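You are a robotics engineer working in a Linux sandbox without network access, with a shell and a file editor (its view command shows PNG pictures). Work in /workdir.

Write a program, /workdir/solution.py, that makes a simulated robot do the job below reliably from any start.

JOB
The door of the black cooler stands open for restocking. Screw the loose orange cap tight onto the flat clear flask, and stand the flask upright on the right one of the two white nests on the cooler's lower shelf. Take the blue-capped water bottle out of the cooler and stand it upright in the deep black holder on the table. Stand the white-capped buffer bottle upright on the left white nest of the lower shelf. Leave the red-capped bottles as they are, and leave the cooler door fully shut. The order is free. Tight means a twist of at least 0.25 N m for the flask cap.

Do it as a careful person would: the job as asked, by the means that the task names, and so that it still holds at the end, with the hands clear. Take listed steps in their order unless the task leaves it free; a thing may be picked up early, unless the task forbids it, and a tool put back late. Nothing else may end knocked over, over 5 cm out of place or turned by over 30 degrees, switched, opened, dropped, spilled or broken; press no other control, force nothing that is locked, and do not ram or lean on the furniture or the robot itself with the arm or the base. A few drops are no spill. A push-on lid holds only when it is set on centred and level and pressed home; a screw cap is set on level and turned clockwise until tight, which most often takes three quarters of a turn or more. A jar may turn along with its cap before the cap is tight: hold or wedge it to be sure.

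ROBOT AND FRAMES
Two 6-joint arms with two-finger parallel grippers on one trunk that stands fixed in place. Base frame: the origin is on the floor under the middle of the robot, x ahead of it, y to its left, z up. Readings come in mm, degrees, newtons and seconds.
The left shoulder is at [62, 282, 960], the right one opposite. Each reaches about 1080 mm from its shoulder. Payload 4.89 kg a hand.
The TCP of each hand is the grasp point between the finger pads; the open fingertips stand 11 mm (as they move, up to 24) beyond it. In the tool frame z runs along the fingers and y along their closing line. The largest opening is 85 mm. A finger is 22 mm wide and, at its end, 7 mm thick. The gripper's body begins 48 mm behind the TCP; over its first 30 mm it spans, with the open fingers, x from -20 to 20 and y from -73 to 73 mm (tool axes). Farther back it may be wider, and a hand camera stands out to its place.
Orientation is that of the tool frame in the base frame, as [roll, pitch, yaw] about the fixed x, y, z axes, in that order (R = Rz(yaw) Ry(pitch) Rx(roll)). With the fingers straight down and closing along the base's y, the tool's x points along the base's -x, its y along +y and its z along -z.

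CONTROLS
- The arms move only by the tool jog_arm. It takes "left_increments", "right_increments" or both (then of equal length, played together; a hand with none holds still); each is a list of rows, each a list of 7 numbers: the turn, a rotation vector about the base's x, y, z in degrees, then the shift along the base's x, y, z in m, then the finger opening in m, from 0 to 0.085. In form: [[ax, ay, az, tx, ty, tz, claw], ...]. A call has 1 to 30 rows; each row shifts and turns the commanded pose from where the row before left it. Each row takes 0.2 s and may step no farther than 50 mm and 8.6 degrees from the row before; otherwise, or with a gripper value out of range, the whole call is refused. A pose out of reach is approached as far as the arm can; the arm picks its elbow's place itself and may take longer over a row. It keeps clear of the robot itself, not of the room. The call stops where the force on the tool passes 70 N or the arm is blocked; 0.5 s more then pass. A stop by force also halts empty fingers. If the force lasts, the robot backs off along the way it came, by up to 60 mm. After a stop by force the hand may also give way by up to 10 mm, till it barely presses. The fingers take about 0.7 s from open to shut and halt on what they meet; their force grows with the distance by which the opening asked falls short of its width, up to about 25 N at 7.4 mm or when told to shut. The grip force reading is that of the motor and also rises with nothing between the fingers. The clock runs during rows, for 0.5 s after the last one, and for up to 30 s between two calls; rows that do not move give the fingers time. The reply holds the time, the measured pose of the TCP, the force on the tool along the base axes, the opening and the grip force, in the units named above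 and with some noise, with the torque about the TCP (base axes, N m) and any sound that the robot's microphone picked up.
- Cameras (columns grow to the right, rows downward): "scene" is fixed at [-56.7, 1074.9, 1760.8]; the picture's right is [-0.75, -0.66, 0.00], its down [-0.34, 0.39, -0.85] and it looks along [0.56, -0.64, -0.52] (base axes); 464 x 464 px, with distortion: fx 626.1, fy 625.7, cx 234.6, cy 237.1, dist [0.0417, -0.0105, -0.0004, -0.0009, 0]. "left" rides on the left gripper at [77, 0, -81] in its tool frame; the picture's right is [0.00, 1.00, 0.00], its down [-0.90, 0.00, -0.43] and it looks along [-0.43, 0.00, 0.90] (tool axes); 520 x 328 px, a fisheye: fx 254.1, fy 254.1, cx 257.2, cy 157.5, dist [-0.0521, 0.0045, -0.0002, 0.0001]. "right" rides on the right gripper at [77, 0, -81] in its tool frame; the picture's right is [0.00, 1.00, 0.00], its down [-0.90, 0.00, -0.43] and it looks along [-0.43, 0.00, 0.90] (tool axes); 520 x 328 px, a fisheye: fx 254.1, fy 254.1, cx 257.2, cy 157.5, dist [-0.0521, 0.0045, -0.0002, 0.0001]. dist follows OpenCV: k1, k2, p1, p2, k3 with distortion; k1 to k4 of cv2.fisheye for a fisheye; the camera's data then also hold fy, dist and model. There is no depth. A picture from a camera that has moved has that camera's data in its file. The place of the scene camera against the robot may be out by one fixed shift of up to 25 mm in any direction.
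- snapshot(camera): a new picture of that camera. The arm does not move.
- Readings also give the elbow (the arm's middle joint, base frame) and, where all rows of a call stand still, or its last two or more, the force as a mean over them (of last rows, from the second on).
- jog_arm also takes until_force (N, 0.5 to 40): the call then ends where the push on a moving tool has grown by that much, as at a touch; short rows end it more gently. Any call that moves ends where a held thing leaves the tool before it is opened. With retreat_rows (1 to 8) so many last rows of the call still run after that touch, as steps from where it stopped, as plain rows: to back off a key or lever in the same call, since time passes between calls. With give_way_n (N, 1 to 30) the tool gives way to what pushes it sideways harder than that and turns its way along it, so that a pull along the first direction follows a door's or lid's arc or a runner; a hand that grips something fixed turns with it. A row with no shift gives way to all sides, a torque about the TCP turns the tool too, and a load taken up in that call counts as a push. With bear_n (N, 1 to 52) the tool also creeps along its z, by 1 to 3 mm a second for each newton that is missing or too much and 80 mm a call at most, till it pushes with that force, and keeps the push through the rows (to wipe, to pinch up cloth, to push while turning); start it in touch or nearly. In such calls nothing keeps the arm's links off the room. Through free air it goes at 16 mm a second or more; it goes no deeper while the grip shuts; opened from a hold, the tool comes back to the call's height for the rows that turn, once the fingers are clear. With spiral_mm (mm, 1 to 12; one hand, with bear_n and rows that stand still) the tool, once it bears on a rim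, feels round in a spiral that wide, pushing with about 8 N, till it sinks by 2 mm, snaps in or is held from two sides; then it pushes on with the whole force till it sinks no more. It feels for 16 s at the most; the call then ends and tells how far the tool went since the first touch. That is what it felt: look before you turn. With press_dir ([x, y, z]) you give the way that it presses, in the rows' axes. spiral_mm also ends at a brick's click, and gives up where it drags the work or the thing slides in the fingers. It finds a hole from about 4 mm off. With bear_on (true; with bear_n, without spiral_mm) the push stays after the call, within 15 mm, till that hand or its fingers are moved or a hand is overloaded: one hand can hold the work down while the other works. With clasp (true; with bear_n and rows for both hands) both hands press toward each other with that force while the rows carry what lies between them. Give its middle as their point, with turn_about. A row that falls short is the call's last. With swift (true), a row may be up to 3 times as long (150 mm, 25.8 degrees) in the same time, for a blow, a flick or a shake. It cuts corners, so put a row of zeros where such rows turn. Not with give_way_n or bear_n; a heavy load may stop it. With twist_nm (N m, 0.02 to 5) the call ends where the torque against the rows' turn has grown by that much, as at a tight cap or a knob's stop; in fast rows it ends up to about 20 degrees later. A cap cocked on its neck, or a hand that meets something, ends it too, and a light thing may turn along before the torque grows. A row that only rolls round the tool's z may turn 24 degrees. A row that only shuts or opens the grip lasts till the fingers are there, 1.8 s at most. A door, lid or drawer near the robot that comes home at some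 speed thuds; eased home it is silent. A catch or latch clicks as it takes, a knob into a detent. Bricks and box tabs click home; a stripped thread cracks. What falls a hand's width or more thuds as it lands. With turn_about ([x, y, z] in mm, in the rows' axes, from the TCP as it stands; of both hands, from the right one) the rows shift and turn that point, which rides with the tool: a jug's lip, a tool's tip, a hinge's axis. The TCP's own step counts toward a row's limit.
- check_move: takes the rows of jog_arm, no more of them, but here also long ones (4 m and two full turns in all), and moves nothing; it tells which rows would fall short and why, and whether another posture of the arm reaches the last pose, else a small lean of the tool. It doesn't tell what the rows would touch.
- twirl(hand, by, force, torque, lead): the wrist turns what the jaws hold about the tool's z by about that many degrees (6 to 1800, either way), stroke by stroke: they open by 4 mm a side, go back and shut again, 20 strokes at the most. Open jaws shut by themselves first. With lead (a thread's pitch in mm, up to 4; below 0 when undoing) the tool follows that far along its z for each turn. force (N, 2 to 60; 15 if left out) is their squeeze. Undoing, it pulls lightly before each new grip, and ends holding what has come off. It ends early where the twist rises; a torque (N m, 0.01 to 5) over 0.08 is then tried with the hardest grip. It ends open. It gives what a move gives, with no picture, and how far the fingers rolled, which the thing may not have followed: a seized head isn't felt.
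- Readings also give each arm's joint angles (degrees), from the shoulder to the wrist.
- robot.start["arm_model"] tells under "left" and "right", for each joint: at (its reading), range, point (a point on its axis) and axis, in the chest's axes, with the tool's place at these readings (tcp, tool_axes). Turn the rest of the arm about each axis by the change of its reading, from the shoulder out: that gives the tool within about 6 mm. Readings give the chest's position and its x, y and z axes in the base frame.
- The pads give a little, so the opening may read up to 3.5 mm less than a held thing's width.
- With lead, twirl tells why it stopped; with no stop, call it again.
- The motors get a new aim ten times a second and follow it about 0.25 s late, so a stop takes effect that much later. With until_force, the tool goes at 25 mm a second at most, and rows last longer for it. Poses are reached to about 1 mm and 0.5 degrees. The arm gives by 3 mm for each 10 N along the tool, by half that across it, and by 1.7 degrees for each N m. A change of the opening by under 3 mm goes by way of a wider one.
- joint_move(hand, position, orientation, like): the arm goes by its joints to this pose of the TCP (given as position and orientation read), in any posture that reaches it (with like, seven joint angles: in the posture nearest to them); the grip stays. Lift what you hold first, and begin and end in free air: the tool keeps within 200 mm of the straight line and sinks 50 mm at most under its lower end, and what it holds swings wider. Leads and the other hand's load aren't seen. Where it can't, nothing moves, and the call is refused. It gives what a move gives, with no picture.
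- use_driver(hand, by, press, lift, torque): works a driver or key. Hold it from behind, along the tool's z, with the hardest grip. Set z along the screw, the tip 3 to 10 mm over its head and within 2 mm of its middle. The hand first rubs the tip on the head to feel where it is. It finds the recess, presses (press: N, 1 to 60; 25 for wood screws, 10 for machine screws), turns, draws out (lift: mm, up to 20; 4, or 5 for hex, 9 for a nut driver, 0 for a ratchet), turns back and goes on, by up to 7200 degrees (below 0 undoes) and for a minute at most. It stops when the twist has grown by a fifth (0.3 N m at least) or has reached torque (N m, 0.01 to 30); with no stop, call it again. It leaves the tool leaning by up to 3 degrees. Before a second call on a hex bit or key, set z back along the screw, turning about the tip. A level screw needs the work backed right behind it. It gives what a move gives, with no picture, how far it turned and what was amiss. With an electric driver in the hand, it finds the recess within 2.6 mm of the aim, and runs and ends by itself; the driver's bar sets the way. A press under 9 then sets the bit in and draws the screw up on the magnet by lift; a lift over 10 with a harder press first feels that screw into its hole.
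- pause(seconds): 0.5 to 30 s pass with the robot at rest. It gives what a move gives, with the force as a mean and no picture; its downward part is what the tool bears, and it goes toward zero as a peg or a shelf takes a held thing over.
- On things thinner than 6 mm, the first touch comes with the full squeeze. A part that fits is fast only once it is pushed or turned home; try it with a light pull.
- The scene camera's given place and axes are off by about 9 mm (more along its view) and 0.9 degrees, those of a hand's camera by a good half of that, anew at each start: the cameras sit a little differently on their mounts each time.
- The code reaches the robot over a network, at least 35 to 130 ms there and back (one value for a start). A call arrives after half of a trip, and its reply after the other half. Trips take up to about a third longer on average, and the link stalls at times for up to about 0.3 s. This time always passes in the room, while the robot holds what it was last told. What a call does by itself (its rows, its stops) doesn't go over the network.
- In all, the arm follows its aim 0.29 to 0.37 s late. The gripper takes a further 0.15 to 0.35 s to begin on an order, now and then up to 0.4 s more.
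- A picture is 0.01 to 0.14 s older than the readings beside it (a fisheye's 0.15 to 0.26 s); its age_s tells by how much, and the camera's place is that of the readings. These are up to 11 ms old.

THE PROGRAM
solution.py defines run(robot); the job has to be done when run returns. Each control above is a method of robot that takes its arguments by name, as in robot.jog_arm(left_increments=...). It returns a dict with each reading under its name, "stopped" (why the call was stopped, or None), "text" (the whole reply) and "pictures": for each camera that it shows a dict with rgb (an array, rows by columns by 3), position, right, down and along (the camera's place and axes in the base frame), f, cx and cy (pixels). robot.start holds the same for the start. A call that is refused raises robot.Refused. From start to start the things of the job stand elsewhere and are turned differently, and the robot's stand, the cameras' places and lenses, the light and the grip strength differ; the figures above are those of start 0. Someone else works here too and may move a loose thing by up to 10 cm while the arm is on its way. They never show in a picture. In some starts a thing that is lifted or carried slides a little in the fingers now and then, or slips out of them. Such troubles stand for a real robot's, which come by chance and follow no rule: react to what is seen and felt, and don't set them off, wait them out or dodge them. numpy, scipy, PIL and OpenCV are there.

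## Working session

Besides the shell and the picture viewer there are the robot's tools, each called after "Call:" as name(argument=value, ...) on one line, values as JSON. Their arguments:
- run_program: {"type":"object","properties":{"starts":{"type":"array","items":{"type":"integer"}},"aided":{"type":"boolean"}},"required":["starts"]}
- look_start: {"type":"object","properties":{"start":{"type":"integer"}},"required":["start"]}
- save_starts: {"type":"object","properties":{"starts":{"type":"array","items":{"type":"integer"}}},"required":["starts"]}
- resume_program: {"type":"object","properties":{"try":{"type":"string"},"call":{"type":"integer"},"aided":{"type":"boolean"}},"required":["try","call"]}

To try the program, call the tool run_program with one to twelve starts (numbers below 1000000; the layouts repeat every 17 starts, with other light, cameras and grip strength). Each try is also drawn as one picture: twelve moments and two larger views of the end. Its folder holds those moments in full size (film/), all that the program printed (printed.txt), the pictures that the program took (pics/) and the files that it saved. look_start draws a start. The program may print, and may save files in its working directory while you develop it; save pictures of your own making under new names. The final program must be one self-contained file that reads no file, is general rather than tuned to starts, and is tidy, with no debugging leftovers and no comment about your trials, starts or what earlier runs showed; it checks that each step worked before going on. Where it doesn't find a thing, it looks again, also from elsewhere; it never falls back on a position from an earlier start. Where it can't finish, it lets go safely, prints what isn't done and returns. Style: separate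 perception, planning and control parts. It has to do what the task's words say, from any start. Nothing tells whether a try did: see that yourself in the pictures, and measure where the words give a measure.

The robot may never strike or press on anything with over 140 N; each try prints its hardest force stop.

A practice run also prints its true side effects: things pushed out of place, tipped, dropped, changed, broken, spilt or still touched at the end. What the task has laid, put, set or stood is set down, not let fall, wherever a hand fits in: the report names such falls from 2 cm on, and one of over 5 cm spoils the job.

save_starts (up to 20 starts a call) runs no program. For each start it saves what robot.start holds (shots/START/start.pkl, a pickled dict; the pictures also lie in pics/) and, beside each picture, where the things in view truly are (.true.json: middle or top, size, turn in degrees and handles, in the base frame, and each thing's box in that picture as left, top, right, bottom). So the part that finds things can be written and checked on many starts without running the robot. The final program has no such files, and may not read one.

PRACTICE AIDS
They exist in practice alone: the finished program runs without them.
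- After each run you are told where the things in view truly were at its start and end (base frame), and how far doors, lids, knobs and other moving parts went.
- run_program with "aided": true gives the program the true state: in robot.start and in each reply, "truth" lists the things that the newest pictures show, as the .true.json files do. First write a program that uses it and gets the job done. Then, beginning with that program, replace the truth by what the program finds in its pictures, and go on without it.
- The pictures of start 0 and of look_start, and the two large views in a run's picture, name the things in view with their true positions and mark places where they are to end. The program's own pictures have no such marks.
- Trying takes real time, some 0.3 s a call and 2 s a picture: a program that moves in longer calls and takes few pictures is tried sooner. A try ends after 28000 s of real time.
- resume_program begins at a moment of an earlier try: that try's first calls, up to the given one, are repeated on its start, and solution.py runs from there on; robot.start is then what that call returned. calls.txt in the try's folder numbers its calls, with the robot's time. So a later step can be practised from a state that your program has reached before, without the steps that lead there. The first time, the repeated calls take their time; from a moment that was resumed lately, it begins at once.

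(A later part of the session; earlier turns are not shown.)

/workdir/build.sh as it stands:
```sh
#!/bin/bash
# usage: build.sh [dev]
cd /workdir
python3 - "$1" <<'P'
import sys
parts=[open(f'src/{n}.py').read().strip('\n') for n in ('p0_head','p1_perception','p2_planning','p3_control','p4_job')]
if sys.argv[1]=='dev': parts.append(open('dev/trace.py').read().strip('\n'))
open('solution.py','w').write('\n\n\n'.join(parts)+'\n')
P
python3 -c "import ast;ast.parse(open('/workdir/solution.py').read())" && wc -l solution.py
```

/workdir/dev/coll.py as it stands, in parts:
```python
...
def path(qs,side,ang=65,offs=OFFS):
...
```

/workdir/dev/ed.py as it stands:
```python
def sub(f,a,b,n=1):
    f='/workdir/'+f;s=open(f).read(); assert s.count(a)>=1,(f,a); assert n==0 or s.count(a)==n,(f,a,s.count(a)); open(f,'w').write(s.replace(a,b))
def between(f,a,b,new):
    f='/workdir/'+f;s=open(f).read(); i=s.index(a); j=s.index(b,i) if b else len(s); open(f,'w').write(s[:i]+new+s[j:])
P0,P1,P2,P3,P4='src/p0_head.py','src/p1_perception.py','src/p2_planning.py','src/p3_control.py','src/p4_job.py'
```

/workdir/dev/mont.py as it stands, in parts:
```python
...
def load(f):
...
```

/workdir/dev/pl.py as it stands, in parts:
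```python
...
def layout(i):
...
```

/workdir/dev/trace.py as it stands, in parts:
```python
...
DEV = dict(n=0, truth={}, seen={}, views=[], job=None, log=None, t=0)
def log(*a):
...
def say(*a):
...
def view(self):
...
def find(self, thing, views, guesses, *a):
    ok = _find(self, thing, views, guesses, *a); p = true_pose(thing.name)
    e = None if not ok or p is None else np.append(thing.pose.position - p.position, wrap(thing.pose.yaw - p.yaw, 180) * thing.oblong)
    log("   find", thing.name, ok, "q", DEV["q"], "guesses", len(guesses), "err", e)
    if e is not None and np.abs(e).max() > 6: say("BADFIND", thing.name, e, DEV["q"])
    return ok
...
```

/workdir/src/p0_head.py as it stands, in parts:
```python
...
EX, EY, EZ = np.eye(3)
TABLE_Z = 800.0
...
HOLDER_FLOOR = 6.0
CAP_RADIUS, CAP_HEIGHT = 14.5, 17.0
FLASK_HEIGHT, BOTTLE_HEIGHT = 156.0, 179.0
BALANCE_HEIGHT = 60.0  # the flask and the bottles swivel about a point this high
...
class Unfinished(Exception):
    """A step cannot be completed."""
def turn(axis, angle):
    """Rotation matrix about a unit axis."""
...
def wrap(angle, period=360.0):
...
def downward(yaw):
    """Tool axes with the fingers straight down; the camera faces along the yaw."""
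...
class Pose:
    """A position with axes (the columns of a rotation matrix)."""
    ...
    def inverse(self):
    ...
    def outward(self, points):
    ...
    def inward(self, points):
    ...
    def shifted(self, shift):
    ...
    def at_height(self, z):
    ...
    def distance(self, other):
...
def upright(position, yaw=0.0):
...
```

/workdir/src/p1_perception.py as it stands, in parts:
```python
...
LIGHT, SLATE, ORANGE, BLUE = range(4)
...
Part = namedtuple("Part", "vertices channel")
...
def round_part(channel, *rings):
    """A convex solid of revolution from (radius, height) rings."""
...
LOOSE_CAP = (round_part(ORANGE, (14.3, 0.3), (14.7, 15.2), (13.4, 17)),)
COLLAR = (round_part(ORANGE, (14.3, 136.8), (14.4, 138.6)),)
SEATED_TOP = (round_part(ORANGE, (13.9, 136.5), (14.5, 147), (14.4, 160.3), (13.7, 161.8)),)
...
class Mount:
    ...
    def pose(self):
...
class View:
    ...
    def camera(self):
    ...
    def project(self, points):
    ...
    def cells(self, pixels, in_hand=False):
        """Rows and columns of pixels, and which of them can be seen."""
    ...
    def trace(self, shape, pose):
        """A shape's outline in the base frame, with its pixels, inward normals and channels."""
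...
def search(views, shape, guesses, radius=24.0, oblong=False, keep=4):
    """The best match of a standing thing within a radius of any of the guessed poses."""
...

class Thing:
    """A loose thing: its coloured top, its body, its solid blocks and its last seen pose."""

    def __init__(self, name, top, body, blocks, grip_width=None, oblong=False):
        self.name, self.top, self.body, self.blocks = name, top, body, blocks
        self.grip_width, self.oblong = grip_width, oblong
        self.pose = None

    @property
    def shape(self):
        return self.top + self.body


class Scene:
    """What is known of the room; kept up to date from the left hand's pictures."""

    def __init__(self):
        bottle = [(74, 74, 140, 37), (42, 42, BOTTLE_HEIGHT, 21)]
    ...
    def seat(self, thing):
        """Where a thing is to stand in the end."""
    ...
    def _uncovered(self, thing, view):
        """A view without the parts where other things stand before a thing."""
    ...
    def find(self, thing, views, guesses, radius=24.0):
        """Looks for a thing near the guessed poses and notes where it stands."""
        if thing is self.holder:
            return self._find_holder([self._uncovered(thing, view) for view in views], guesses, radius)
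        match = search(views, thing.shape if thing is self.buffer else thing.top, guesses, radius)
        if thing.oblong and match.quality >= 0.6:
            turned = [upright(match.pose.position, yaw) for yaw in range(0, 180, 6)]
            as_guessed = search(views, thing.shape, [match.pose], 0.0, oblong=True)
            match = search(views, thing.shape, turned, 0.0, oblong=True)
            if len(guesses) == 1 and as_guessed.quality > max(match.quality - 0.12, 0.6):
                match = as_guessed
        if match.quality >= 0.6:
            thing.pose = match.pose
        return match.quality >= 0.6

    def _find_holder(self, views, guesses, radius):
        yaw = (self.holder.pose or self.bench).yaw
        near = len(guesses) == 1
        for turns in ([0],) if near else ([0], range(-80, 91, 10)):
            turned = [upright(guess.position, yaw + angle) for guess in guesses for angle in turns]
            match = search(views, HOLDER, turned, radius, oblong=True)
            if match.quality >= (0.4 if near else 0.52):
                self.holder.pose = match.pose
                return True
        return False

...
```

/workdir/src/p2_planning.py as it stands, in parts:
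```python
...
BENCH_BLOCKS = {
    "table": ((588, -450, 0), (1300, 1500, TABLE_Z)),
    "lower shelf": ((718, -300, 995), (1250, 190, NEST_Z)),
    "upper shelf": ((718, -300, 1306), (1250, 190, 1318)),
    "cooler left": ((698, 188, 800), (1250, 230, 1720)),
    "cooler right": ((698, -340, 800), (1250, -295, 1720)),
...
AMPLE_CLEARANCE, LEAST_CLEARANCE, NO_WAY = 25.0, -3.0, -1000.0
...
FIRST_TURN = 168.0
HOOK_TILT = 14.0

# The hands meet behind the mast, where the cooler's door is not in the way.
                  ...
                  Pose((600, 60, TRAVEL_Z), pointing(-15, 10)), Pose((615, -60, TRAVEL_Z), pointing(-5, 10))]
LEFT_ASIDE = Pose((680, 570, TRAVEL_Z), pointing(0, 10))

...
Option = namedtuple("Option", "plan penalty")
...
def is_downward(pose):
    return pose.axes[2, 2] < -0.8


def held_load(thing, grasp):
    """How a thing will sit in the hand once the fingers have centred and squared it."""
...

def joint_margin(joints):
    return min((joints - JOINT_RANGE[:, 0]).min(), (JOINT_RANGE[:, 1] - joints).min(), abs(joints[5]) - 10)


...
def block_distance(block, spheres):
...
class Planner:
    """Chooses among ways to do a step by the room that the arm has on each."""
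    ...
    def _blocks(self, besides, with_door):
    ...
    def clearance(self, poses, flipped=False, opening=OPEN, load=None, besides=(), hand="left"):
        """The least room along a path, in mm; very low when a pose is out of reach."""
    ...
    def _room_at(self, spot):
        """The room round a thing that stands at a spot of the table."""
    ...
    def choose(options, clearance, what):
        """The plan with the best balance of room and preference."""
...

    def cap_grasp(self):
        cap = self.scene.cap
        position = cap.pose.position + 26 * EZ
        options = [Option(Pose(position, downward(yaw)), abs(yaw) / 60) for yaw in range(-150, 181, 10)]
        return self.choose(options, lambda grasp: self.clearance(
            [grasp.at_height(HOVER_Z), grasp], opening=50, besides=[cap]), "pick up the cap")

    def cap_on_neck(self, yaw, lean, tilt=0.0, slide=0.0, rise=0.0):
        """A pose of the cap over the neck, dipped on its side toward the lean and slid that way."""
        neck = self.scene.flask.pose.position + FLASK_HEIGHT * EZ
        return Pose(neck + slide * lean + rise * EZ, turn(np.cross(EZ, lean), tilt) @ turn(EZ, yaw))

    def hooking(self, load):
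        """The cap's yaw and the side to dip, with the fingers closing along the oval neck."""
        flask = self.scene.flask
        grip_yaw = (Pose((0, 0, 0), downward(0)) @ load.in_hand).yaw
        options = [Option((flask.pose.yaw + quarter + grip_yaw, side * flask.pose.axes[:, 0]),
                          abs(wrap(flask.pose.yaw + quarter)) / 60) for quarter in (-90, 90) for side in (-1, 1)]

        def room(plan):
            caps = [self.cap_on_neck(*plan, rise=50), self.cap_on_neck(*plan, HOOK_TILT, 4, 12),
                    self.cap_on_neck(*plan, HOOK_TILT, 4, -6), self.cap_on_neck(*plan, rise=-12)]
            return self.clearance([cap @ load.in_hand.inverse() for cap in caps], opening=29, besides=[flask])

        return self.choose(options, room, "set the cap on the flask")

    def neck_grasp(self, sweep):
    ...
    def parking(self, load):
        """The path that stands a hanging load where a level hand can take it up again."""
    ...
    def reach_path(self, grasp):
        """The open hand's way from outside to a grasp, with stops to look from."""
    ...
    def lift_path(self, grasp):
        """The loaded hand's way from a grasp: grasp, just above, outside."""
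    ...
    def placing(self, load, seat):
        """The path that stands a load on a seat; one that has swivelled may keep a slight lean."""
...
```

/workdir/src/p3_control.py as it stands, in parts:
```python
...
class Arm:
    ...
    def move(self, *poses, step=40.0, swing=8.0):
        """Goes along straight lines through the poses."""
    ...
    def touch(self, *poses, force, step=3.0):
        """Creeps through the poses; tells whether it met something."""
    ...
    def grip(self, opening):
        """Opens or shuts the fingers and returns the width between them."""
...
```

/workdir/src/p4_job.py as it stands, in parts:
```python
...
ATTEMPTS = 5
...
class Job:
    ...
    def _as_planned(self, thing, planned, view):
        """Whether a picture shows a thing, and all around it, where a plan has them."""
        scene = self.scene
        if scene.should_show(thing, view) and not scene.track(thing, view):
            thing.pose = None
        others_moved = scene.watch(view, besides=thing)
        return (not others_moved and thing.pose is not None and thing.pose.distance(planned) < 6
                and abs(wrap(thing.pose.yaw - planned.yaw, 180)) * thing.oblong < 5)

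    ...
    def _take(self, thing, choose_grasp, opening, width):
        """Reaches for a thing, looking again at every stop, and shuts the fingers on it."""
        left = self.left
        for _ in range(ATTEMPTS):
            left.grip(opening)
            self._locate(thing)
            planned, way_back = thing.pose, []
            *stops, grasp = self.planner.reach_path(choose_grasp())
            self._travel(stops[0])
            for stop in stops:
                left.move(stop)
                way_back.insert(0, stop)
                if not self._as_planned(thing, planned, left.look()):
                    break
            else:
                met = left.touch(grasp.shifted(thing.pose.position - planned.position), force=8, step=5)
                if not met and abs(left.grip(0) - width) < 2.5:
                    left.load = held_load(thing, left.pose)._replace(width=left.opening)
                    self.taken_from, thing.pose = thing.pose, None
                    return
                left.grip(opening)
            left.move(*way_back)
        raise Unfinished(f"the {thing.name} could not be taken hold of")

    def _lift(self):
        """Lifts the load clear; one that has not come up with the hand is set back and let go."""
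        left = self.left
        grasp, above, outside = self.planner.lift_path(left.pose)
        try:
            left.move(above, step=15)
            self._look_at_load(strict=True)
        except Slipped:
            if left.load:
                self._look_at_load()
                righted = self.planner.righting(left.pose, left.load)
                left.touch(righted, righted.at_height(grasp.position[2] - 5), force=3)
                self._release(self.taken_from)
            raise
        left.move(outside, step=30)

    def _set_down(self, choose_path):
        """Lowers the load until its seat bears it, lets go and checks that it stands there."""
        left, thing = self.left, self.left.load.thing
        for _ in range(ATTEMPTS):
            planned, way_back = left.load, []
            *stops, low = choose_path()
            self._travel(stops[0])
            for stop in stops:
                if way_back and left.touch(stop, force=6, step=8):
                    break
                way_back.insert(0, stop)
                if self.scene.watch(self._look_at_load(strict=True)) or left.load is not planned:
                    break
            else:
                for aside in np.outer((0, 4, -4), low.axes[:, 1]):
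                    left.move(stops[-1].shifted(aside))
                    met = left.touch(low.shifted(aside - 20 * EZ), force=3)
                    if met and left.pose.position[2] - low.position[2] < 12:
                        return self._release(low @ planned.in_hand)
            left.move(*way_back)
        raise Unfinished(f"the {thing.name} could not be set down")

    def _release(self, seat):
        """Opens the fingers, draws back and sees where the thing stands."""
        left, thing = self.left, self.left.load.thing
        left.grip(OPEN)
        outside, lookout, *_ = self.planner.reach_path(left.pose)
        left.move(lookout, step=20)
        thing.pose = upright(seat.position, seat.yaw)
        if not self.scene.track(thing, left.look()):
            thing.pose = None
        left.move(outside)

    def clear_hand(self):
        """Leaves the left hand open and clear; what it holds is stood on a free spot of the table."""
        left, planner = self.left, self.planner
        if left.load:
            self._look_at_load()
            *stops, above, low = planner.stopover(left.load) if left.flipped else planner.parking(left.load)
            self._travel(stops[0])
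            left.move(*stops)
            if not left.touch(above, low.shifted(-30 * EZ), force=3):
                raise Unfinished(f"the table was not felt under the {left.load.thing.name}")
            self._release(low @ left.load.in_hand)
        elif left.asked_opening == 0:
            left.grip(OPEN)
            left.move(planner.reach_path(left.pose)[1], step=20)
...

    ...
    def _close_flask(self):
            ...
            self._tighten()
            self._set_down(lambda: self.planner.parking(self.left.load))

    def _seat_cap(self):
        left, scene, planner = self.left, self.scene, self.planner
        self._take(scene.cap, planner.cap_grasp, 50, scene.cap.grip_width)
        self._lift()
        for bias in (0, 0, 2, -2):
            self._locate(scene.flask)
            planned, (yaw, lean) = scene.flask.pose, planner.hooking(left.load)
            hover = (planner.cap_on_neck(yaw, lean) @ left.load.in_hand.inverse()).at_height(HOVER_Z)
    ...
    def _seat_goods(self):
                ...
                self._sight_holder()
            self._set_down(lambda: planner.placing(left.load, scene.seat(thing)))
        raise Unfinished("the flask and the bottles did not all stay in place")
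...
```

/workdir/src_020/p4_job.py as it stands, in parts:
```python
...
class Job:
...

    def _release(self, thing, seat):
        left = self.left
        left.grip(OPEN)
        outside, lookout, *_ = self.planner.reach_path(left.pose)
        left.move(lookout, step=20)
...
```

```bash
cd /workdir; rm -rf src_029; cp -r src src_029; cd dev; python3 - <<'E'
from ed import *
sub(P0,'''CAP_RADIUS, CAP_HEIGHT = 14.5, 17.0
''','''CAP_HEIGHT = 17.0
''')
sub(P1,'''COLLAR = (''','''UPTURNED_CAP = (round_part(ORANGE, (13.4, 0), (14.7, 1.8), (14.3, 16.7)),)
ROLLED_CAP = (Part(Pose((-8.5, 0, 14.6), turn(EY, 90)).outward(LOOSE_CAP[0].vertices), ORANGE),)
COLLAR = (''')
sub(P1,'''class Thing:
''','''def is_hollow(views, pose):
    """Whether a cap shows its dark inside within a brighter rim."""
    def redness(radius):
        ring = pose.outward(round_part(ORANGE, (radius, CAP_HEIGHT)).vertices)
        return np.median([view.rgb[(*view.cells(view.project(ring))[:2], 0)] for view in views])

    return redness(5.0) < 0.85 * redness(12.5)


class Thing:
''')
sub(P1,'''            return self._find_holder([self._uncovered(thing, view) for view in views], guesses, radius)
''','''            return self._find_holder([self._uncovered(thing, view) for view in views], guesses, radius)
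        if thing is self.cap:
            return self._find_cap(views, guesses, radius)
''')
sub(P1,'''    def _find_holder(self''','''    def _find_cap(self, views, guesses, radius):
        """Also notes how the cap lies: upright, upturned or rolled on its side."""
        match = search(views, LOOSE_CAP, guesses, radius)
        top = UPTURNED_CAP if is_hollow(views, match.pose) else LOOSE_CAP
        if match.quality < 0.85:
            turned = [upright(guess.position, yaw) for guess in guesses for yaw in range(0, 180, 30)]
            rolled = search(views, ROLLED_CAP, turned, radius, oblong=True)
            if rolled.quality > match.quality + 0.08:
                top, match = ROLLED_CAP, rolled
        if match.quality >= 0.6:
            self.cap.top, self.cap.oblong, self.cap.pose = top, top is ROLLED_CAP, match.pose
        return match.quality >= 0.6

    def _find_holder(self''')
sub(P2,'''HOOK_TILT = 14.0
''','''HOOK_TILT, ROCK_TILT = 14.0, 41.0
''')
sub(P2,'''    return pose.axes[2, 2] < -0.8
''','''    return pose.pitch > 44
''')
sub(P2,'''def joint_margin(''','''def cap_pinch(spot, tilt):
    """The hand at a cap on the table, tilted about its closing line; a positive tilt raises the camera."""
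    axes = downward(spot.yaw) @ turn(EY, tilt)
    height = 2.5 + np.abs(axes[2]) @ (11.0, 0.0, 7.5)
    return Pose(spot.position + height * EZ - 16 * axes[:, 2], axes)


def rocking_arc(spot):
    """The hand's poses that tip a cap over by nearly a quarter turn."""
    return [cap_pinch(spot, tilt) for tilt in np.linspace(-ROCK_TILT, ROCK_TILT, 5)]


def joint_margin(''')
between(P2,'    def cap_grasp(self):','    def cap_on_neck','''    def cap_grasp(self):
        """A grasp across the cap's round side, from straight above where there is room for that."""
        cap = self.scene.cap
        yaws = (cap.pose.yaw, cap.pose.yaw + 180) if cap.oblong else range(-150, 181, 10)
        options = [Option(cap_pinch(upright(cap.pose.position, yaw), tilt),
                          abs(wrap(yaw)) / 60 + abs(tilt) / 4 + 18 * bool(tilt))
                   for yaw in yaws for tilt in (0, -15, 15, -28, 28, -ROCK_TILT, ROCK_TILT)]
        return self.choose(options, lambda grasp: self.clearance(self.reach_path(grasp), opening=50, besides=[cap]),
                           "pick up the cap")

    def rocking_place(self, load):
        """The path that lays the cap on a spot with room to rock it over."""
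        lows = [self.scene.bench @ upright((x, y, TABLE_Z), yaw) @ load.in_hand.inverse()
                for x in range(690, 860, 40) for y in range(340, 641, 50) for yaw in range(0, 360, 30)]
        options = [Option(low, abs(wrap(low.yaw - 180)) / 60 + low.distance(self.scene.bench @ FREE_SPOT) / 40)
                   for low in lows]

        def room(low):
            spot = upright((low @ load.in_hand).position, low.yaw - 180)
            arc, free = rocking_arc(spot), self._room_at(spot)
            return free if free < 0 else min(free, self.clearance(
                [*self.lift_path(low)[::-1], *arc, *self.reach_path(arc[-1])[::-1]]))

        return self.lift_path(self.choose(options, room, "turn the cap over"))[::-1]

''')
sub(P2,'''LEFT_ASIDE =''','''FREE_SPOT = Pose((780, 480, TABLE_Z))
LEFT_ASIDE =''')
sub(P4,'''            planned, way_back = thing.pose, []
''','''            planned, way_back = copy(thing), []
''')
sub(P4,'''thing.pose.position - planned.position), force=8''','''thing.pose.position - planned.pose.position), force=8''')
sub(P4,'''        return (not others_moved and thing.pose is not None and thing.pose.distance(planned) < 6
                and abs(wrap(thing.pose.yaw - planned.yaw, 180)) * thing.oblong < 5)''','''        return not others_moved and thing.lies_like(planned)''')
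sub(P1,'''        return self.top + self.body

''','''        return self.top + self.body

    def lies_like(self, earlier):
        return (self.pose is not None and self.top is earlier.top and self.pose.distance(earlier.pose) < 6
                and abs(wrap(self.pose.yaw - earlier.pose.yaw, 180)) * self.oblong < 5)

''')
sub(P4,'planned, (yaw, lean) = scene.flask.pose, planner','planned, (yaw, lean) = copy(scene.flask), planner')
sub(P4,'''                left.touch(righted, righted.at_height(grasp.position[2] - 5), force=3)
                self._release(self.taken_from)''','''                left.touch(righted, righted.at_height(grasp.position[2] - 5), force=3)
                self._release(left.load.thing, self.taken_from)''')
sub(P4,'''    def _set_down(self, choose_path):
        """Lowers the load until its seat bears it, lets go and checks that it stands there."""
''','''    def _lower(self, choose_path):
        """Lowers the load until its seat bears it; returns its pose there."""
''')
sub(P4,'return self._release(low @ planned.in_hand)','return low @ planned.in_hand')
sub(P4,'''    def _release(self, seat):
        """Opens the fingers, draws back and sees where the thing stands."""
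        left, thing = self.left, self.left.load.thing
''','''    def _release(self, thing, seat):
        """Opens the fingers, draws back and sees where the thing stands."""
        left = self.left
''')
sub(P4,'self._release(low @ left.load.in_hand)','self._release(left.load.thing, low @ left.load.in_hand)')
sub(P4,'self._set_down(lambda: self.planner.parking(self.left.load))','self._release(self.scene.flask, self._lower(lambda: self.planner.parking(self.left.load)))')
sub(P4,'self._set_down(lambda: planner.placing(left.load, scene.seat(thing)))','self._release(thing, self._lower(lambda: planner.placing(left.load, scene.seat(thing))))')
sub(P4,'''    def _seat_cap(self):
        left, scene, planner = self.left, self.scene, self.planner
        self._take(scene.cap, planner.cap_grasp, 50, scene.cap.grip_width)
        self._lift()
''','''    def _pick_cap(self):
        """Takes the cap from straight above; one that does not lie ready for that is righted first."""
        cap = self.scene.cap
        for _ in range(ATTEMPTS):
            self._take(cap, self.planner.cap_grasp, 50, cap.grip_width)
            self._lift()
            if cap.top is LOOSE_CAP and self.left.pose.pitch > 85:
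                return
            self._right_cap()
        raise Unfinished("the cap could not be stood upright")

    def _right_cap(self):
        """Lays the cap on a free spot and rocks it over there, a quarter turn at a time."""
        left, cap = self.left, self.scene.cap
        laid = self._lower(lambda: self.planner.rocking_place(left.load))
        spot = upright(laid.position, left.pose.yaw - 180)
        for _ in range((cap.top is ROLLED_CAP) + 2 * (cap.top is UPTURNED_CAP)):
            arc = rocking_arc(spot)
            left.grip(45)
            left.move(*[pose.shifted(3 * EZ) for pose in arc[2::-1]], arc[0])
            if abs(left.grip(0) - cap.grip_width) > 2.5:
                break
            left.move(*[pose.shifted(12 * EZ) for pose in arc], step=10)
            left.touch(arc[-1].shifted(-8 * EZ), force=2, step=2)
            spot = spot @ Pose(-10 * EX)
        self._release(cap, spot)

    def _seat_cap(self):
        left, scene, planner = self.left, self.scene, self.planner
        self._pick_cap()
''')
E
cat > t19.py <<'E'
from pl import *
rng=np.random.default_rng(0)
for i in range(17):
    sc=layout(i);pl=Planner(sc);g=pl.cap_grasp();out=[f'{i} nominal p{g.pitch:.0f} c{pl.clearance(pl.reach_path(g),opening=50,besides=[sc.cap]):.0f}']
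    t0=time.time();load=held_load(sc.cap,g);sc.cap.pose=None
    try:
        p=pl.rocking_place(load);low=p[-1];arc=rocking_arc(upright((low@load.in_hand).position,low.yaw-180))
        out.append(f'rock {sc.bench.inward(low.position)[:2]} y{wrap(low.yaw-180):.0f} c{pl.clearance(arc):.0f} {time.time()-t0:.1f}s')
    except Unfinished as e: out.append('NOROCK')
    res=[]
    for k in range(14):
        while True:
            c=sc.flask.pose.position+np.append(rng.uniform((-90,-50),(90,130)),0);sc.cap.pose=None
            if min(block_distance(b,np.array([[*c+20*EZ,14.5]]))[0] for b in pl._blocks([],False)[1:])>0: break
        sc.cap.oblong=k>=9;sc.cap.pose=upright(c,rng.uniform(0,180))
        try:
            g=pl.cap_grasp();load=held_load(sc.cap,g);sc.cap.pose=None;r=f'{90-g.pitch:.0f}'
            if k in(0,9): pl.rocking_place(load)
        except Unfinished as e: r='X' if 'pick' in str(e) else 'R'
        res.append(r)
    print(*out,' '.join(res[:9]),'|',' '.join(res[9:]),flush=True)
E
timeout 550 python3 t19.py
```

```text
0 nominal p90 c23 rock [770. 490.] y-180 c3 4.0s 0 15 0 0 15 X 0 0 0 | X 0 X 0 X
1 nominal p90 c15 rock [810. 440.] y10 c-1000 4.8s X 0 0 0 0 X 0 15 0 | 0 0 X 0 15
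2 nominal p90 c12 rock [690. 490.] y-30 c9 3.3s 15 15 15 X 15 0 X 0 15 | 0 X 0 X 15
3 nominal p90 c29 rock [690. 340.] y50 c9 3.5s 0 0 0 15 0 0 0 0 0 | 0 0 0 0 0
4 nominal p90 c10 rock [690. 490.] y-180 c7 4.3s 15 15 X 15 15 0 15 X X | 15 15 X X X
5 nominal p90 c12 rock [770. 540.] y-180 c5 4.7s 0 0 0 X 15 0 15 0 15 | X X X X X
6 nominal p90 c29 rock [770. 490.] y170 c4 7.3s X 0 0 15 15 15 0 0 0 | 0 0 0 X X
7 nominal p90 c7 rock [690. 540.] y-10 c26 1.7s 0 0 0 0 0 0 0 15 0 | X 0 X X X
8 nominal p90 c21 rock [810. 490.] y-10 c-1000 6.0s 0 0 0 0 0 0 0 15 X | 0 0 0 0 15
9 nominal p90 c23 NOROCK R 15 X 15 0 0 0 0 X | X 15 15 15 X
10 nominal p90 c25 rock [770. 490.] y170 c8 7.5s 0 0 0 15 15 28 15 0 0 | 0 X 15 X X
11 nominal p90 c32 rock [730. 540.] y0 c-32 5.3s 0 0 15 0 0 0 0 0 0 | 0 0 0 X 0
12 nominal p90 c11 rock [690. 490.] y-50 c5 6.6s 15 X 0 0 0 0 15 15 0 | X X 0 X X
13 nominal p90 c11 rock [810. 390.] y10 c-1000 5.6s 15 0 15 15 15 0 0 0 0 | X X X X 28
14 nominal p90 c23 rock [730. 540.] y0 c-29 7.1s X 0 X 15 X 15 X 0 15 | X 0 0 0 X
15 nominal p90 c34 rock [810. 490.] y150 c4 6.3s 0 0 0 15 0 0 X 15 X | 0 X 0 X 15
16 nominal p90 c29 rock [770. 490.] y0 c-3 4.5s 0 0 15 0 0 28 0 0 X | X 0 X 0 X
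```

```bash
cd /workdir/dev; python3 - <<'E'
from ed import *
sub(P2,'''            return free if free < 0 else min(''','''            return NO_WAY if free < 0 else min(''')
E
cat t14.py | head -30; cat > t20.py <<'E'
from pl import *
def why(pl,poses,**k):
    sc=pl.scene;names=list(BENCH_BLOCKS)+['rob']*3+['door']*2+[t.name for t in sc.things if t.pose is not None and t not in k.get('besides',()) for b in t.blocks]
    B=pl._blocks(k.get('besides',()),True);orig=pl._blocks;res={}
    pl._blocks=lambda *a,**kk:[];res['self']=pl.clearance(poses,**k)
    if res['self']>-999:
        for n,b in zip(names,B):
            pl._blocks=lambda *a,**kk:[b];c=pl.clearance(poses,**k)
            if c<res['self']: res[n]=min(res.get(n,99),c)
    del pl._blocks
    return ' '.join(f'{n}:{c:.0f}' for n,c in sorted(res.items(),key=lambda x:x[1])[:3])
if __name__=='__main__':
    sc=layout(16);pl=Planner(sc);sc.cap.pose=None
    print([(t.name,t.pose.position) for t in sc.things if t.pose])
    for x,y in((700,520),(780,500),(860,480)):
        for yaw in range(-150,181,30):
            s=upright((x,y,800),yaw)
            print(x,y,yaw,' | '.join(why(pl,[cap_pinch(s,t)],opening=50).ljust(44) for t in(-41,41)))
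E
python3 t20.py
```

```text
exec(open('pl.py').read().split("if __name__")[0])
_bd=block_distance;REC=[]
def block_distance(b,s):
    d=_bd(b,s);REC.append((d.min(),b.pose.position,s[d.argmin()]));return d
def why(pl,pose,load):
    for path,ld in ((pl.reach_path(pose),None),(pl.lift_path(pose),load)):
        REC.clear();c=pl.clearance(path,True,load=ld,besides=[load.thing]);print('  c %.0f'%c,[(round(d),b,s) for d,b,s in sorted(REC,key=lambda r:r[0])[:2]])
for i in map(int,sys.argv[1:]):
    sc=layout(i);pl=Planner(sc);sc.cap.pose=None;print(i,'buffer',sc.buffer.pose.position,'holder',sc.holder.pose.position,sc.holder.pose.yaw,'water',sc.water.pose.position)
    sc.flask.pose=sc.bench@upright((820,440,800))
    for t in (sc.flask,sc.water,sc.buffer):
        g=pl.side_grasp(t);load=held_load(t,g);print(t.name,'take',round(heading(g.axes[:,2])));why(pl,g,load);t.pose=None
        try: p=pl.placing(load,sc.seat(t))
        except Unfinished: p=[upright(sc.seat(t).position,-heading(load.in_hand.inverse().axes[:,2]))@load.in_hand.inverse()];print('FAIL')
        print(' put',round(heading(p[-1].axes[:,2])));why(pl,p[-1],load);t.pose=p[-1]@load.in_hand
[('flask', array([878., 332., 800.])), ('water bottle', array([ 824.,   -5., 1015.])), ('buffer bottle', array([788., 614., 800.])), ('black holder', array([662., 420., 800.]))]
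700 520 -150 self:-1000                                   | black holder:-5 self:13                     
700 520 -120 incubator:-72 buffer bottle:-37 incubator door:-34 | black holder:-4 table:37 buffer bottle:77   
700 520 -90 incubator door:-87 incubator:-30 buffer bottle:-4 | black holder:7 table:37 buffer bottle:64    
700 520 -60 incubator door:1 buffer bottle:15 incubator:17 | black holder:-4 table:37 self:49            
700 520 -30 table:19 black holder:21 buffer bottle:51    | black holder:-5 buffer bottle:19 table:37   
700 520 0 black holder:3 table:22 buffer bottle:63     | buffer bottle:-3 black holder:3 table:37    
700 520 30 black holder:-19 table:19 buffer bottle:78   | buffer bottle:-35 incubator:-27 black holder:24
700 520 60 black holder:-23 table:19 self:78            | incubator:-72 buffer bottle:-37 incubator door:-34
700 520 90 black holder:-23 table:19 buffer bottle:64   | incubator door:-87 incubator:-30 buffer bottle:-4
700 520 120 black holder:-4 table:19 buffer bottle:53    | incubator door:1 buffer bottle:15 incubator:17
700 520 150 black holder:-5 table:19 buffer bottle:19    | black holder:21 table:37 buffer bottle:51   
700 520 180 buffer bottle:-3 black holder:3 table:19     | black holder:3 table:37 self:51             
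780 500 -150 self:-1000                                   | black holder:12 self:24                     
780 500 -120 incubator:-61 buffer bottle:-28 incubator door:8 | black holder:9 table:37 buffer bottle:59    
780 500 -90 incubator:-68 buffer bottle:-55 incubator door:-31 | black holder:0 cooler left:24 table:37      
780 500 -60 incubator door:-52 buffer bottle:-16 incubator:-10 | flask:-0 black holder:19 table:37           
780 500 -30 buffer bottle:-7 black holder:4 incubator door:12 | table:37 flask:39 buffer bottle:42          
780 500 0 black holder:4 table:19 buffer bottle:28     | buffer bottle:18 self:21                    
780 500 30 black holder:-23 table:19 buffer bottle:45   | buffer bottle:-14 incubator:-14 table:37    
780 500 60 black holder:-23 table:19 buffer bottle:59   | incubator:-61 buffer bottle:-28 incubator door:8
780 500 90 black holder:0 table:19 cooler left:24       | incubator:-68 buffer bottle:-55 incubator door:-31
780 500 120 flask:-2 black holder:19 table:19            | incubator door:-52 buffer bottle:-16 incubator:-10
780 500 150 table:19 flask:38 buffer bottle:42           | buffer bottle:-7 black holder:4 incubator door:12
780 500 180 self:16                                      | black holder:4 buffer bottle:28 self:36     
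860 480 -150 self:-1000                                   | flask:23 self:32                            
860 480 -120 self:-1000                                   | flask:12 cooler left:26 table:37            
860 480 -90 incubator:-58 buffer bottle:-3 incubator door:7 | flask:-29 cooler left:6 table:37            
860 480 -60 buffer bottle:-40 incubator:-29 incubator door:-25 | flask:-0 cooler left:26 table:37            
860 480 -30 incubator door:4 buffer bottle:4 table:19    | self:-1000                                  
860 480 0 black holder:-13 table:19 buffer bottle:26   | self:-1000                                  
860 480 30 black holder:-8 table:19 flask:23            | self:-1000                                  
860 480 60 flask:12 table:19 cooler left:26             | self:-1000                                  
860 480 90 flask:-34 cooler left:6 table:19             | incubator:-58 buffer bottle:-3 incubator door:7
860 480 120 flask:-0 table:19 cooler left:26             | buffer bottle:-40 incubator:-29 incubator door:-25
860 480 150 self:-1000                                   | incubator door:4 buffer bottle:4 incubator:25
860 480 180 self:-1000                                   | self:25                                     
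```

```bash
cd /workdir/dev; python3 - <<'E'
from ed import *
sub(P2,'''for x in range(690, 860, 40) for y in range(340, 641, 50) for yaw in range(0, 360, 30)]''','''for x in range(660, 841, 30) for y in range(330, 651, 40) for yaw in range(0, 360, 15)]''')
sub(P2,'''            return NO_WAY if free < 0 else min(free, self.clearance(
                [*self.lift_path(low)[::-1], *arc, *self.reach_path(arc[-1])[::-1]]))''','''            if free < 0 or self.clearance(arc[:1], opening=45) < 0:
                return NO_WAY
            return min(self.clearance([*self.lift_path(low)[::-1], *arc], opening=45),
                       self.clearance(self.reach_path(arc[-1])))''')
E
cat > t19.py <<'E'
from t20 import *
rng=np.random.default_rng(0)
for i in range(17):
    sc=layout(i);pl=Planner(sc);g=pl.cap_grasp();out=[f'{i}']
    t0=time.time();load=held_load(sc.cap,g);sc.cap.pose=None
    try:
        p=pl.rocking_place(load);low=p[-1];arc=rocking_arc(upright((low@load.in_hand).position,low.yaw-180))
        out.append(f'rock {sc.bench.inward(low.position)[:2]} y{wrap(low.yaw-180):.0f} {why(pl,arc,opening=45)} {time.time()-t0:.1f}s')
    except Unfinished as e: out.append('NOROCK')
    print(*out)
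    for k in range(6):
        while True:
            c=sc.flask.pose.position+np.append(rng.uniform((-90,-50),(70,130)),0);sc.cap.pose=None
            if min(block_distance(b,np.array([[*c+20*EZ,14.5]]))[0] for b in pl._blocks([],False)[1:])>0: break
        sc.cap.oblong=False;sc.cap.pose=upright(c,rng.uniform(0,180))
        try: g=pl.cap_grasp()
        except Unfinished as e:
            G=[cap_pinch(upright(c,y),t) for y in range(-150,181,15) for t in (0,-15,15,-28,28,-41,41)]
            R=[pl.clearance(pl.reach_path(g),opening=50,besides=[sc.cap]) for g in G];g=G[np.argmax(R)]
            print('    X',c[:2],'rel flask',sc.flask.pose.inward(c)[:2],f'p{g.pitch:.0f}',why(pl,pl.reach_path(g),opening=50,besides=[sc.cap]),'/',why(pl,[g],opening=50,besides=[sc.cap]))
E
timeout 570 python3 t19.py
```

```text
0 rock [660. 490.] y165 buffer bottle:9 black holder:9 table:19 12.7s
1 rock [660. 450.] y10 buffer bottle:-1 black holder:4 table:37 9.0s
    X [933. 425.] rel flask [-12.  60.] p75 flask:-25 buffer bottle:23 table:44 / flask:-25 buffer bottle:23 table:44
2 rock [660. 490.] y165 black holder:17 table:19 flask:24 9.3s
3 rock [660. 330.] y35 black holder:16 flask:27 cooler left:31 12.6s
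4 rock [660. 490.] y-45 table:23 black holder:24 flask:48 9.6s
    X [974. 438.] rel flask [ 62. -51.] p75 flask:-11 buffer bottle:29 table:44 / flask:-11 buffer bottle:29 table:44
5 rock [660. 530.] y-180 black holder:10 buffer bottle:14 table:19 10.5s
    X [943. 375.] rel flask [-38. -62.] p75 flask:-16 table:44 buffer bottle:78 / flask:-16 table:44 buffer bottle:78
    X [943. 380.] rel flask [-34. -61.] p75 flask:-19 table:44 black holder:46 / flask:-19 table:44 black holder:46
6 rock [660. 490.] y5 buffer bottle:12 black holder:17 table:37 14.7s
    X [928. 472.] rel flask [-64.  15.] p62 flask:-19 incubator:16 table:42 / flask:-19 table:42 incubator:42
7 rock [690. 530.] y-10 table:26 black holder:29 flask:31 3.7s
8 rock [660. 490.] y170 black holder:4 buffer bottle:4 table:19 10.1s
9 rock [720. 490.] y165 buffer bottle:2 black holder:2 table:19 8.2s
    X [964. 309.] rel flask [37. 64.] p75 flask:-16 cooler left:4 cooler base:6 / flask:-16 cooler left:4 cooler base:6
10 rock [660. 530.] y-25 buffer bottle:20 black holder:35 table:37 15.4s
    X [895. 421.] rel flask [  4. -40.] p75 flask:-2 self:17 / flask:-2 table:44 buffer bottle:57
11 rock [660. 330.] y75 black holder:11 cooler left:14 cooler base:14 8.8s
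    X [868. 327.] rel flask [ 55. -26.] p90 flask:-9 cooler left:20 table:43 / flask:-9 cooler left:20 table:43
    X [793. 311.] rel flask [-17. -53.] p90 flask:-5 cooler left:0 cooler base:12 / flask:-5 cooler left:0 cooler base:12
12 rock [660. 490.] y-50 black holder:12 table:20 buffer bottle:28 11.4s
    X [924. 428.] rel flask [-31.  42.] p90 flask:-10 self:14 / flask:-10 buffer bottle:24 table:43
    X [945. 443.] rel flask [-47.  61.] p62 incubator:-10 flask:0 buffer bottle:19 / flask:0 incubator:16 buffer bottle:19
    X [935. 438.] rel flask [-41.  52.] p62 flask:-9 incubator:-5 buffer bottle:19 / flask:-9 buffer bottle:19 incubator:21
13 rock [690. 330.] y-140 black holder:6 cooler left:9 cooler base:9 8.5s
    X [898. 444.] rel flask [ 15. -39.] p90 flask:-15 buffer bottle:41 self:42 / flask:-15 buffer bottle:41 self:42
14 rock [660. 490.] y15 black holder:3 buffer bottle:13 incubator:35 14.5s
15 rock [780. 490.] y150 flask:7 buffer bottle:9 black holder:17 16.5s
    X [867. 336.] rel flask [  8. -37.] p90 flask:-18 cooler left:28 table:43 / flask:-18 cooler left:28 table:43
16 rock [780. 490.] y-180 black holder:4 buffer bottle:14 self:15 15.0s
    X [944. 301.] rel flask [50. 53.] p75 flask:-18 cooler left:12 cooler base:28 / flask:-18 cooler left:12 cooler base:28
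    X [856. 289.] rel flask [ 33. -34.] p49 flask:-11 cooler left:2 cooler base:2 / flask:-11 cooler left:2 cooler base:2
    X [939. 311.] rel flask [40. 51.] p75 flask:-24 cooler left:-13 cooler base:5 / flask:-24 cooler left:-9 cooler base:5
    X [920. 352.] rel flask [-6. 46.] p90 flask:-9 self:24 / flask:-9 cooler left:43 table:43
```

```bash
cd /workdir; python3 - <<'E'
import sys;sys.path.insert(0,'dev')
from ed import *
sub('dev/trace.py','''    log("   find", thing.name, ok,''','''    if ok and thing is self.cap and (thing.top is not LOOSE_CAP or DEV["truth"].get("flask cap", {}).get("tilt", 0) > 5):
        t = DEV["truth"].get("flask cap", {}); e = None
        say("CAP", "rolled" if thing.top is ROLLED_CAP else "upturned" if thing.top is UPTURNED_CAP else "upright", thing.pose.position, "%.0f" % thing.pose.yaw, DEV["q"], "true", t.get("centre"), t.get("yaw"), t.get("tilt"))
    log("   find", thing.name, ok,''')
E
./build.sh dev
```

```text
1789 solution.py
```

Call:
run_program(starts=[33,30], aided=true)

```text
start 33: the program ran to its end; ended at 420 s after 168 calls; force stops 0; side effects: none; picture: runs/030_start33/film.png
truly, at the start (base frame, mm): culture flask middle [878.0, 332.0, 878.0], turned -71.0 degrees; lower right cooler nest top [800.0, -135.0, 1015.0], turned -90.0 degrees; sterile water bottle middle [824.0, -5.0, 1103.0], turned 35.0 degrees; deep plate holder seat top [662.0, 420.0, 806.0], turned -90.0 degrees; buffer bottle middle [788.0, 614.0, 888.0], turned 150.0 degrees; lower left cooler nest top [800.0, 0.0, 1015.0], turned -90.0 degrees; cooler door middle [408.0, -206.0, 1289.0], turned to 65.0 degrees (shut 0.0, open 120.0)
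truly, at the end (base frame, mm): culture flask middle [798.0, -136.0, 1093.0], turned 168.0 degrees; lower right cooler nest top [800.0, -135.0, 1015.0], turned -90.0 degrees; sterile water bottle middle [664.0, 418.0, 894.0], turned 40.0 degrees; deep plate holder seat top [662.0, 420.0, 806.0], turned -90.0 degrees; buffer bottle middle [801.0, -1.0, 1103.0], turned 121.0 degrees; lower left cooler nest top [800.0, 0.0, 1015.0], turned -90.0 degrees; cooler door middle [679.0, -50.0, 1289.0], turned to -0.0 degrees (shut 0.0, open 120.0); bottle cap middle [664.0, 418.0, 975.0], turned 40.0 degrees; bottle cap middle [801.0, -1.0, 1184.0], turned 121.0 degrees; deep plate holder middle [662.0, 420.0, 821.0], turned -90.0 degrees; bottle cap middle [900.0, 145.0, 1170.0], turned -86.0 degrees; medium bottle middle [900.0, 145.0, 1409.0], turned -95.0 degrees
truly, parts that move: cooler door turns from 0 (shut) to 120 (open) degrees: 65 at the start, 0 to 65 on the way, -0 at the end
[105] SLID _travel orange cap [78. -0. -7.] -> [ 71.   0. -10.] tilt 0 -> 2 z 1189.0
[105] SLID _travel flask [ 6. -0.  4.] -> [-1.  0.  4.] tilt 0 -> 2 z 1116.0
[106]     in_hand flask change [-6. -0.  4.] tilt 3.0 err [ 1.3  0.2 -0.4] true tilt 2 yaw err 0.0
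The job is done.
calls 168 t 419.7 cpu 58

start 30: the program ran to its end; ended at 495 s after 225 calls; force stops 0; side effects: none; picture: runs/030_start30/film.png
truly, at the start (base frame, mm): culture flask middle [868.0, 415.0, 878.0], turned 113.0 degrees; lower right cooler nest top [800.0, -135.0, 1015.0], turned -90.0 degrees; sterile water bottle middle [800.0, 0.0, 1103.0], turned -90.0 degrees; deep plate holder seat top [690.0, 444.0, 806.0], turned -90.0 degrees; buffer bottle middle [699.0, 571.0, 888.0], turned 63.0 degrees; lower left cooler nest top [800.0, 0.0, 1015.0], turned -90.0 degrees; cooler door middle [408.0, -206.0, 1289.0], turned to 65.0 degrees (shut 0.0, open 120.0)
truly, at the end (base frame, mm): culture flask middle [801.0, -135.0, 1093.0], turned -12.0 degrees; lower right cooler nest top [800.0, -135.0, 1015.0], turned -90.0 degrees; sterile water bottle middle [691.0, 445.0, 894.0], turned -82.0 degrees; deep plate holder seat top [690.0, 444.0, 806.0], turned -90.0 degrees; buffer bottle middle [803.0, -1.0, 1103.0], turned 72.0 degrees; lower left cooler nest top [800.0, 0.0, 1015.0], turned -90.0 degrees; cooler door middle [679.0, -50.0, 1289.0], turned to -0.0 degrees (shut 0.0, open 120.0); bottle cap middle [691.0, 445.0, 975.0], turned -82.0 degrees; deep plate holder middle [690.0, 444.0, 821.0], turned -90.0 degrees; bottle cap middle [803.0, -1.0, 1184.0], turned 72.0 degrees; bottle cap middle [900.0, 145.0, 1170.0], turned -86.0 degrees; medium bottle middle [900.0, 145.0, 1409.0], turned -95.0 degrees
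truly, parts that move: cooler door turns from 0 (shut) to 120 (open) degrees: 65 at the start, -0 to 65 on the way, -0 at the end
[171]     in_hand buffer bottle change [-60.8   0.    5.2] tilt 0.1 err [ 0.3 -0.5  0.5] true tilt 1 yaw err -66.9
Mishap: the buffer bottle slipped in the fingers.
[187] SLID _lift buffer bottle [-9. -1.  5.] -> [-68.  -1.  14.] tilt 0 -> 2 z 889.0
[188]     in_hand buffer bottle change [-58.8   0.    2.8] tilt 2.1 err [-2.8 -1.   0.2] true tilt 2 yaw err -71.9
Mishap: the buffer bottle slipped in the fingers.
The job is done.
calls 225 t 495.3 cpu 40
```

```bash
cd /workdir; sed -n 20,32p runs/029_start33/calls.txt | cut -c1-150; sed -n 26,36p runs/029_start30/calls.txt | cut -c1-150
```

```text
20 42.1 s jog_arm
21 43.9 s jog_arm
22 44.0 s snapshot
23 46.0 s jog_arm
24 48.5 s jog_arm
25 50.8 s jog_arm
26 52.6 s jog_arm
27 55.2 s jog_arm
28 55.3 s snapshot
29 59.4 s jog_arm
30 59.5 s snapshot
26 54.5 s snapshot
27 57.1 s jog_arm
28 59.4 s jog_arm
29 60.7 s jog_arm
30 62.6 s jog_arm
31 65.3 s jog_arm
32 65.4 s snapshot
```

Call:
resume_program(try="runs/029_start33", call=27, aided=true)

```text
start 33: the program ran to its end; ended at 184 s after 30 calls; force stops 0; side effects: none; picture: runs/031_start33/film.png
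truly, at the start (base frame, mm): culture flask middle [878.0, 332.0, 878.0], turned -71.0 degrees; lower right cooler nest top [800.0, -135.0, 1015.0], turned -90.0 degrees; sterile water bottle middle [824.0, -5.0, 1103.0], turned 35.0 degrees; deep plate holder seat top [662.0, 420.0, 806.0], turned -90.0 degrees; buffer bottle middle [788.0, 614.0, 888.0], turned 150.0 degrees; lower left cooler nest top [800.0, 0.0, 1015.0], turned -90.0 degrees; cooler door middle [408.0, -206.0, 1289.0], turned to 65.0 degrees (shut 0.0, open 120.0)
truly, at the end (base frame, mm): culture flask middle [878.0, 332.0, 878.0], turned -71.0 degrees; lower right cooler nest top [800.0, -135.0, 1015.0], turned -90.0 degrees; sterile water bottle middle [824.0, -5.0, 1103.0], turned 35.0 degrees; deep plate holder seat top [662.0, 420.0, 806.0], turned -90.0 degrees; buffer bottle middle [788.0, 614.0, 888.0], turned 150.0 degrees; lower left cooler nest top [800.0, 0.0, 1015.0], turned -90.0 degrees; cooler door middle [408.0, -206.0, 1289.0], turned to 65.0 degrees (shut 0.0, open 120.0); bottle cap middle [788.0, 614.0, 969.0], turned 150.0 degrees; deep plate holder middle [662.0, 420.0, 821.0], turned -90.0 degrees; medium bottle middle [900.0, 145.0, 1089.0], turned -86.0 degrees; bottle cap middle [900.0, 145.0, 1170.0], turned -86.0 degrees; flask cap middle [873.0, 249.0, 814.0], turned 33.0 degrees
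truly, parts that move: cooler door turns from 0 (shut) to 120 (open) degrees: 65 at the start, 65 to 65 on the way, 65 at the end
[29] CAP upright [875.9 243.4 800. ] 1 0.92 true [873.0, 249.0, 814.0] 33.0 90
Mishap: there is no clear way to pick up the cap.
Mishap: there is no clear way to pick up the cap.
Mishap: there is no clear way to pick up the cap.
Mishap: there is no clear way to pick up the cap.
Mishap: there is no clear way to pick up the cap.
Mishap: there is no clear way to pick up the cap.
Mishap: there is no clear way to pick up the cap.
Mishap: there is no clear way to pick up the cap.
Mishap: there is no clear way to pick up the cap.
Mishap: there is no clear way to pick up the cap.
Stopped: there is no clear way to pick up the cap. Not done: the cap screwed tight, the flask on the right nest, the water bottle in the holder, the buffer bottle on the left nest, the cooler door shut.
calls 30 t 184.4 cpu 123
```

Call:
resume_program(try="runs/029_start30", call=31, aided=true)

```text
start 30: the program ran to its end; ended at 231 s after 74 calls; force stops 0; side effects: none; picture: runs/032_start30/film.png
truly, at the start (base frame, mm): culture flask middle [868.0, 415.0, 878.0], turned 113.0 degrees; lower right cooler nest top [800.0, -135.0, 1015.0], turned -90.0 degrees; sterile water bottle middle [800.0, 0.0, 1103.0], turned -90.0 degrees; deep plate holder seat top [690.0, 444.0, 806.0], turned -90.0 degrees; buffer bottle middle [699.0, 571.0, 888.0], turned 63.0 degrees; lower left cooler nest top [800.0, 0.0, 1015.0], turned -90.0 degrees; cooler door middle [408.0, -206.0, 1289.0], turned to 65.0 degrees (shut 0.0, open 120.0)
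truly, at the end (base frame, mm): culture flask middle [868.0, 415.0, 878.0], turned 113.0 degrees; lower right cooler nest top [800.0, -135.0, 1015.0], turned -90.0 degrees; sterile water bottle middle [800.0, 0.0, 1103.0], turned -90.0 degrees; deep plate holder seat top [690.0, 444.0, 806.0], turned -90.0 degrees; buffer bottle middle [699.0, 571.0, 888.0], turned 63.0 degrees; lower left cooler nest top [800.0, 0.0, 1015.0], turned -90.0 degrees; cooler door middle [408.0, -206.0, 1289.0], turned to 65.0 degrees (shut 0.0, open 120.0); bottle cap middle [699.0, 571.0, 969.0], turned 63.0 degrees; deep plate holder middle [690.0, 444.0, 821.0], turned -90.0 degrees; flask cap middle [895.0, 355.0, 808.0], turned -69.0 degrees; medium bottle middle [900.0, 145.0, 1089.0], turned -86.0 degrees; bottle cap middle [900.0, 145.0, 1170.0], turned -86.0 degrees
truly, parts that move: cooler door turns from 0 (shut) to 120 (open) degrees: 65 at the start, 65 to 65 on the way, 65 at the end
[25] STOP _lift stopped in row 7 (left hand): the held thing left the tool; the commanded pose is now the measured one
[25] THUD _lift
[25] MOVED _lift orange cap [847. 498. 868.] -> [823. 445. 808.] yaw -90.0 tilt 0 hand [ 847.  495. 1031.]
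Mishap: the orange cap slipped in the fingers.
[65] STOP _seat_cap stopped in row 9 (left hand): the held thing left the tool; the commanded pose is now the measured one
[65] THUD _seat_cap
[65] MOVED _seat_cap orange cap [ 691.  330. 1013.] -> [895. 355. 808.] yaw -69.0 tilt 180 hand [ 816.  384. 1041.]
Mishap: the orange cap slipped in the fingers.
[74] CAP upright [894.5 354.7 800. ] -0 0.7 true [895.0, 355.0, 808.0] -69.0 180
Mishap: there is no clear way to pick up the cap.
Mishap: there is no clear way to pick up the cap.
Mishap: there is no clear way to pick up the cap.
Mishap: there is no clear way to pick up the cap.
Mishap: there is no clear way to pick up the cap.
Mishap: there is no clear way to pick up the cap.
Mishap: there is no clear way to pick up the cap.
Mishap: there is no clear way to pick up the cap.
Stopped: there is no clear way to pick up the cap. Not done: the cap screwed tight, the flask on the right nest, the water bottle in the holder, the buffer bottle on the left nest, the cooler door shut.
calls 74 t 230.5 cpu 49
```

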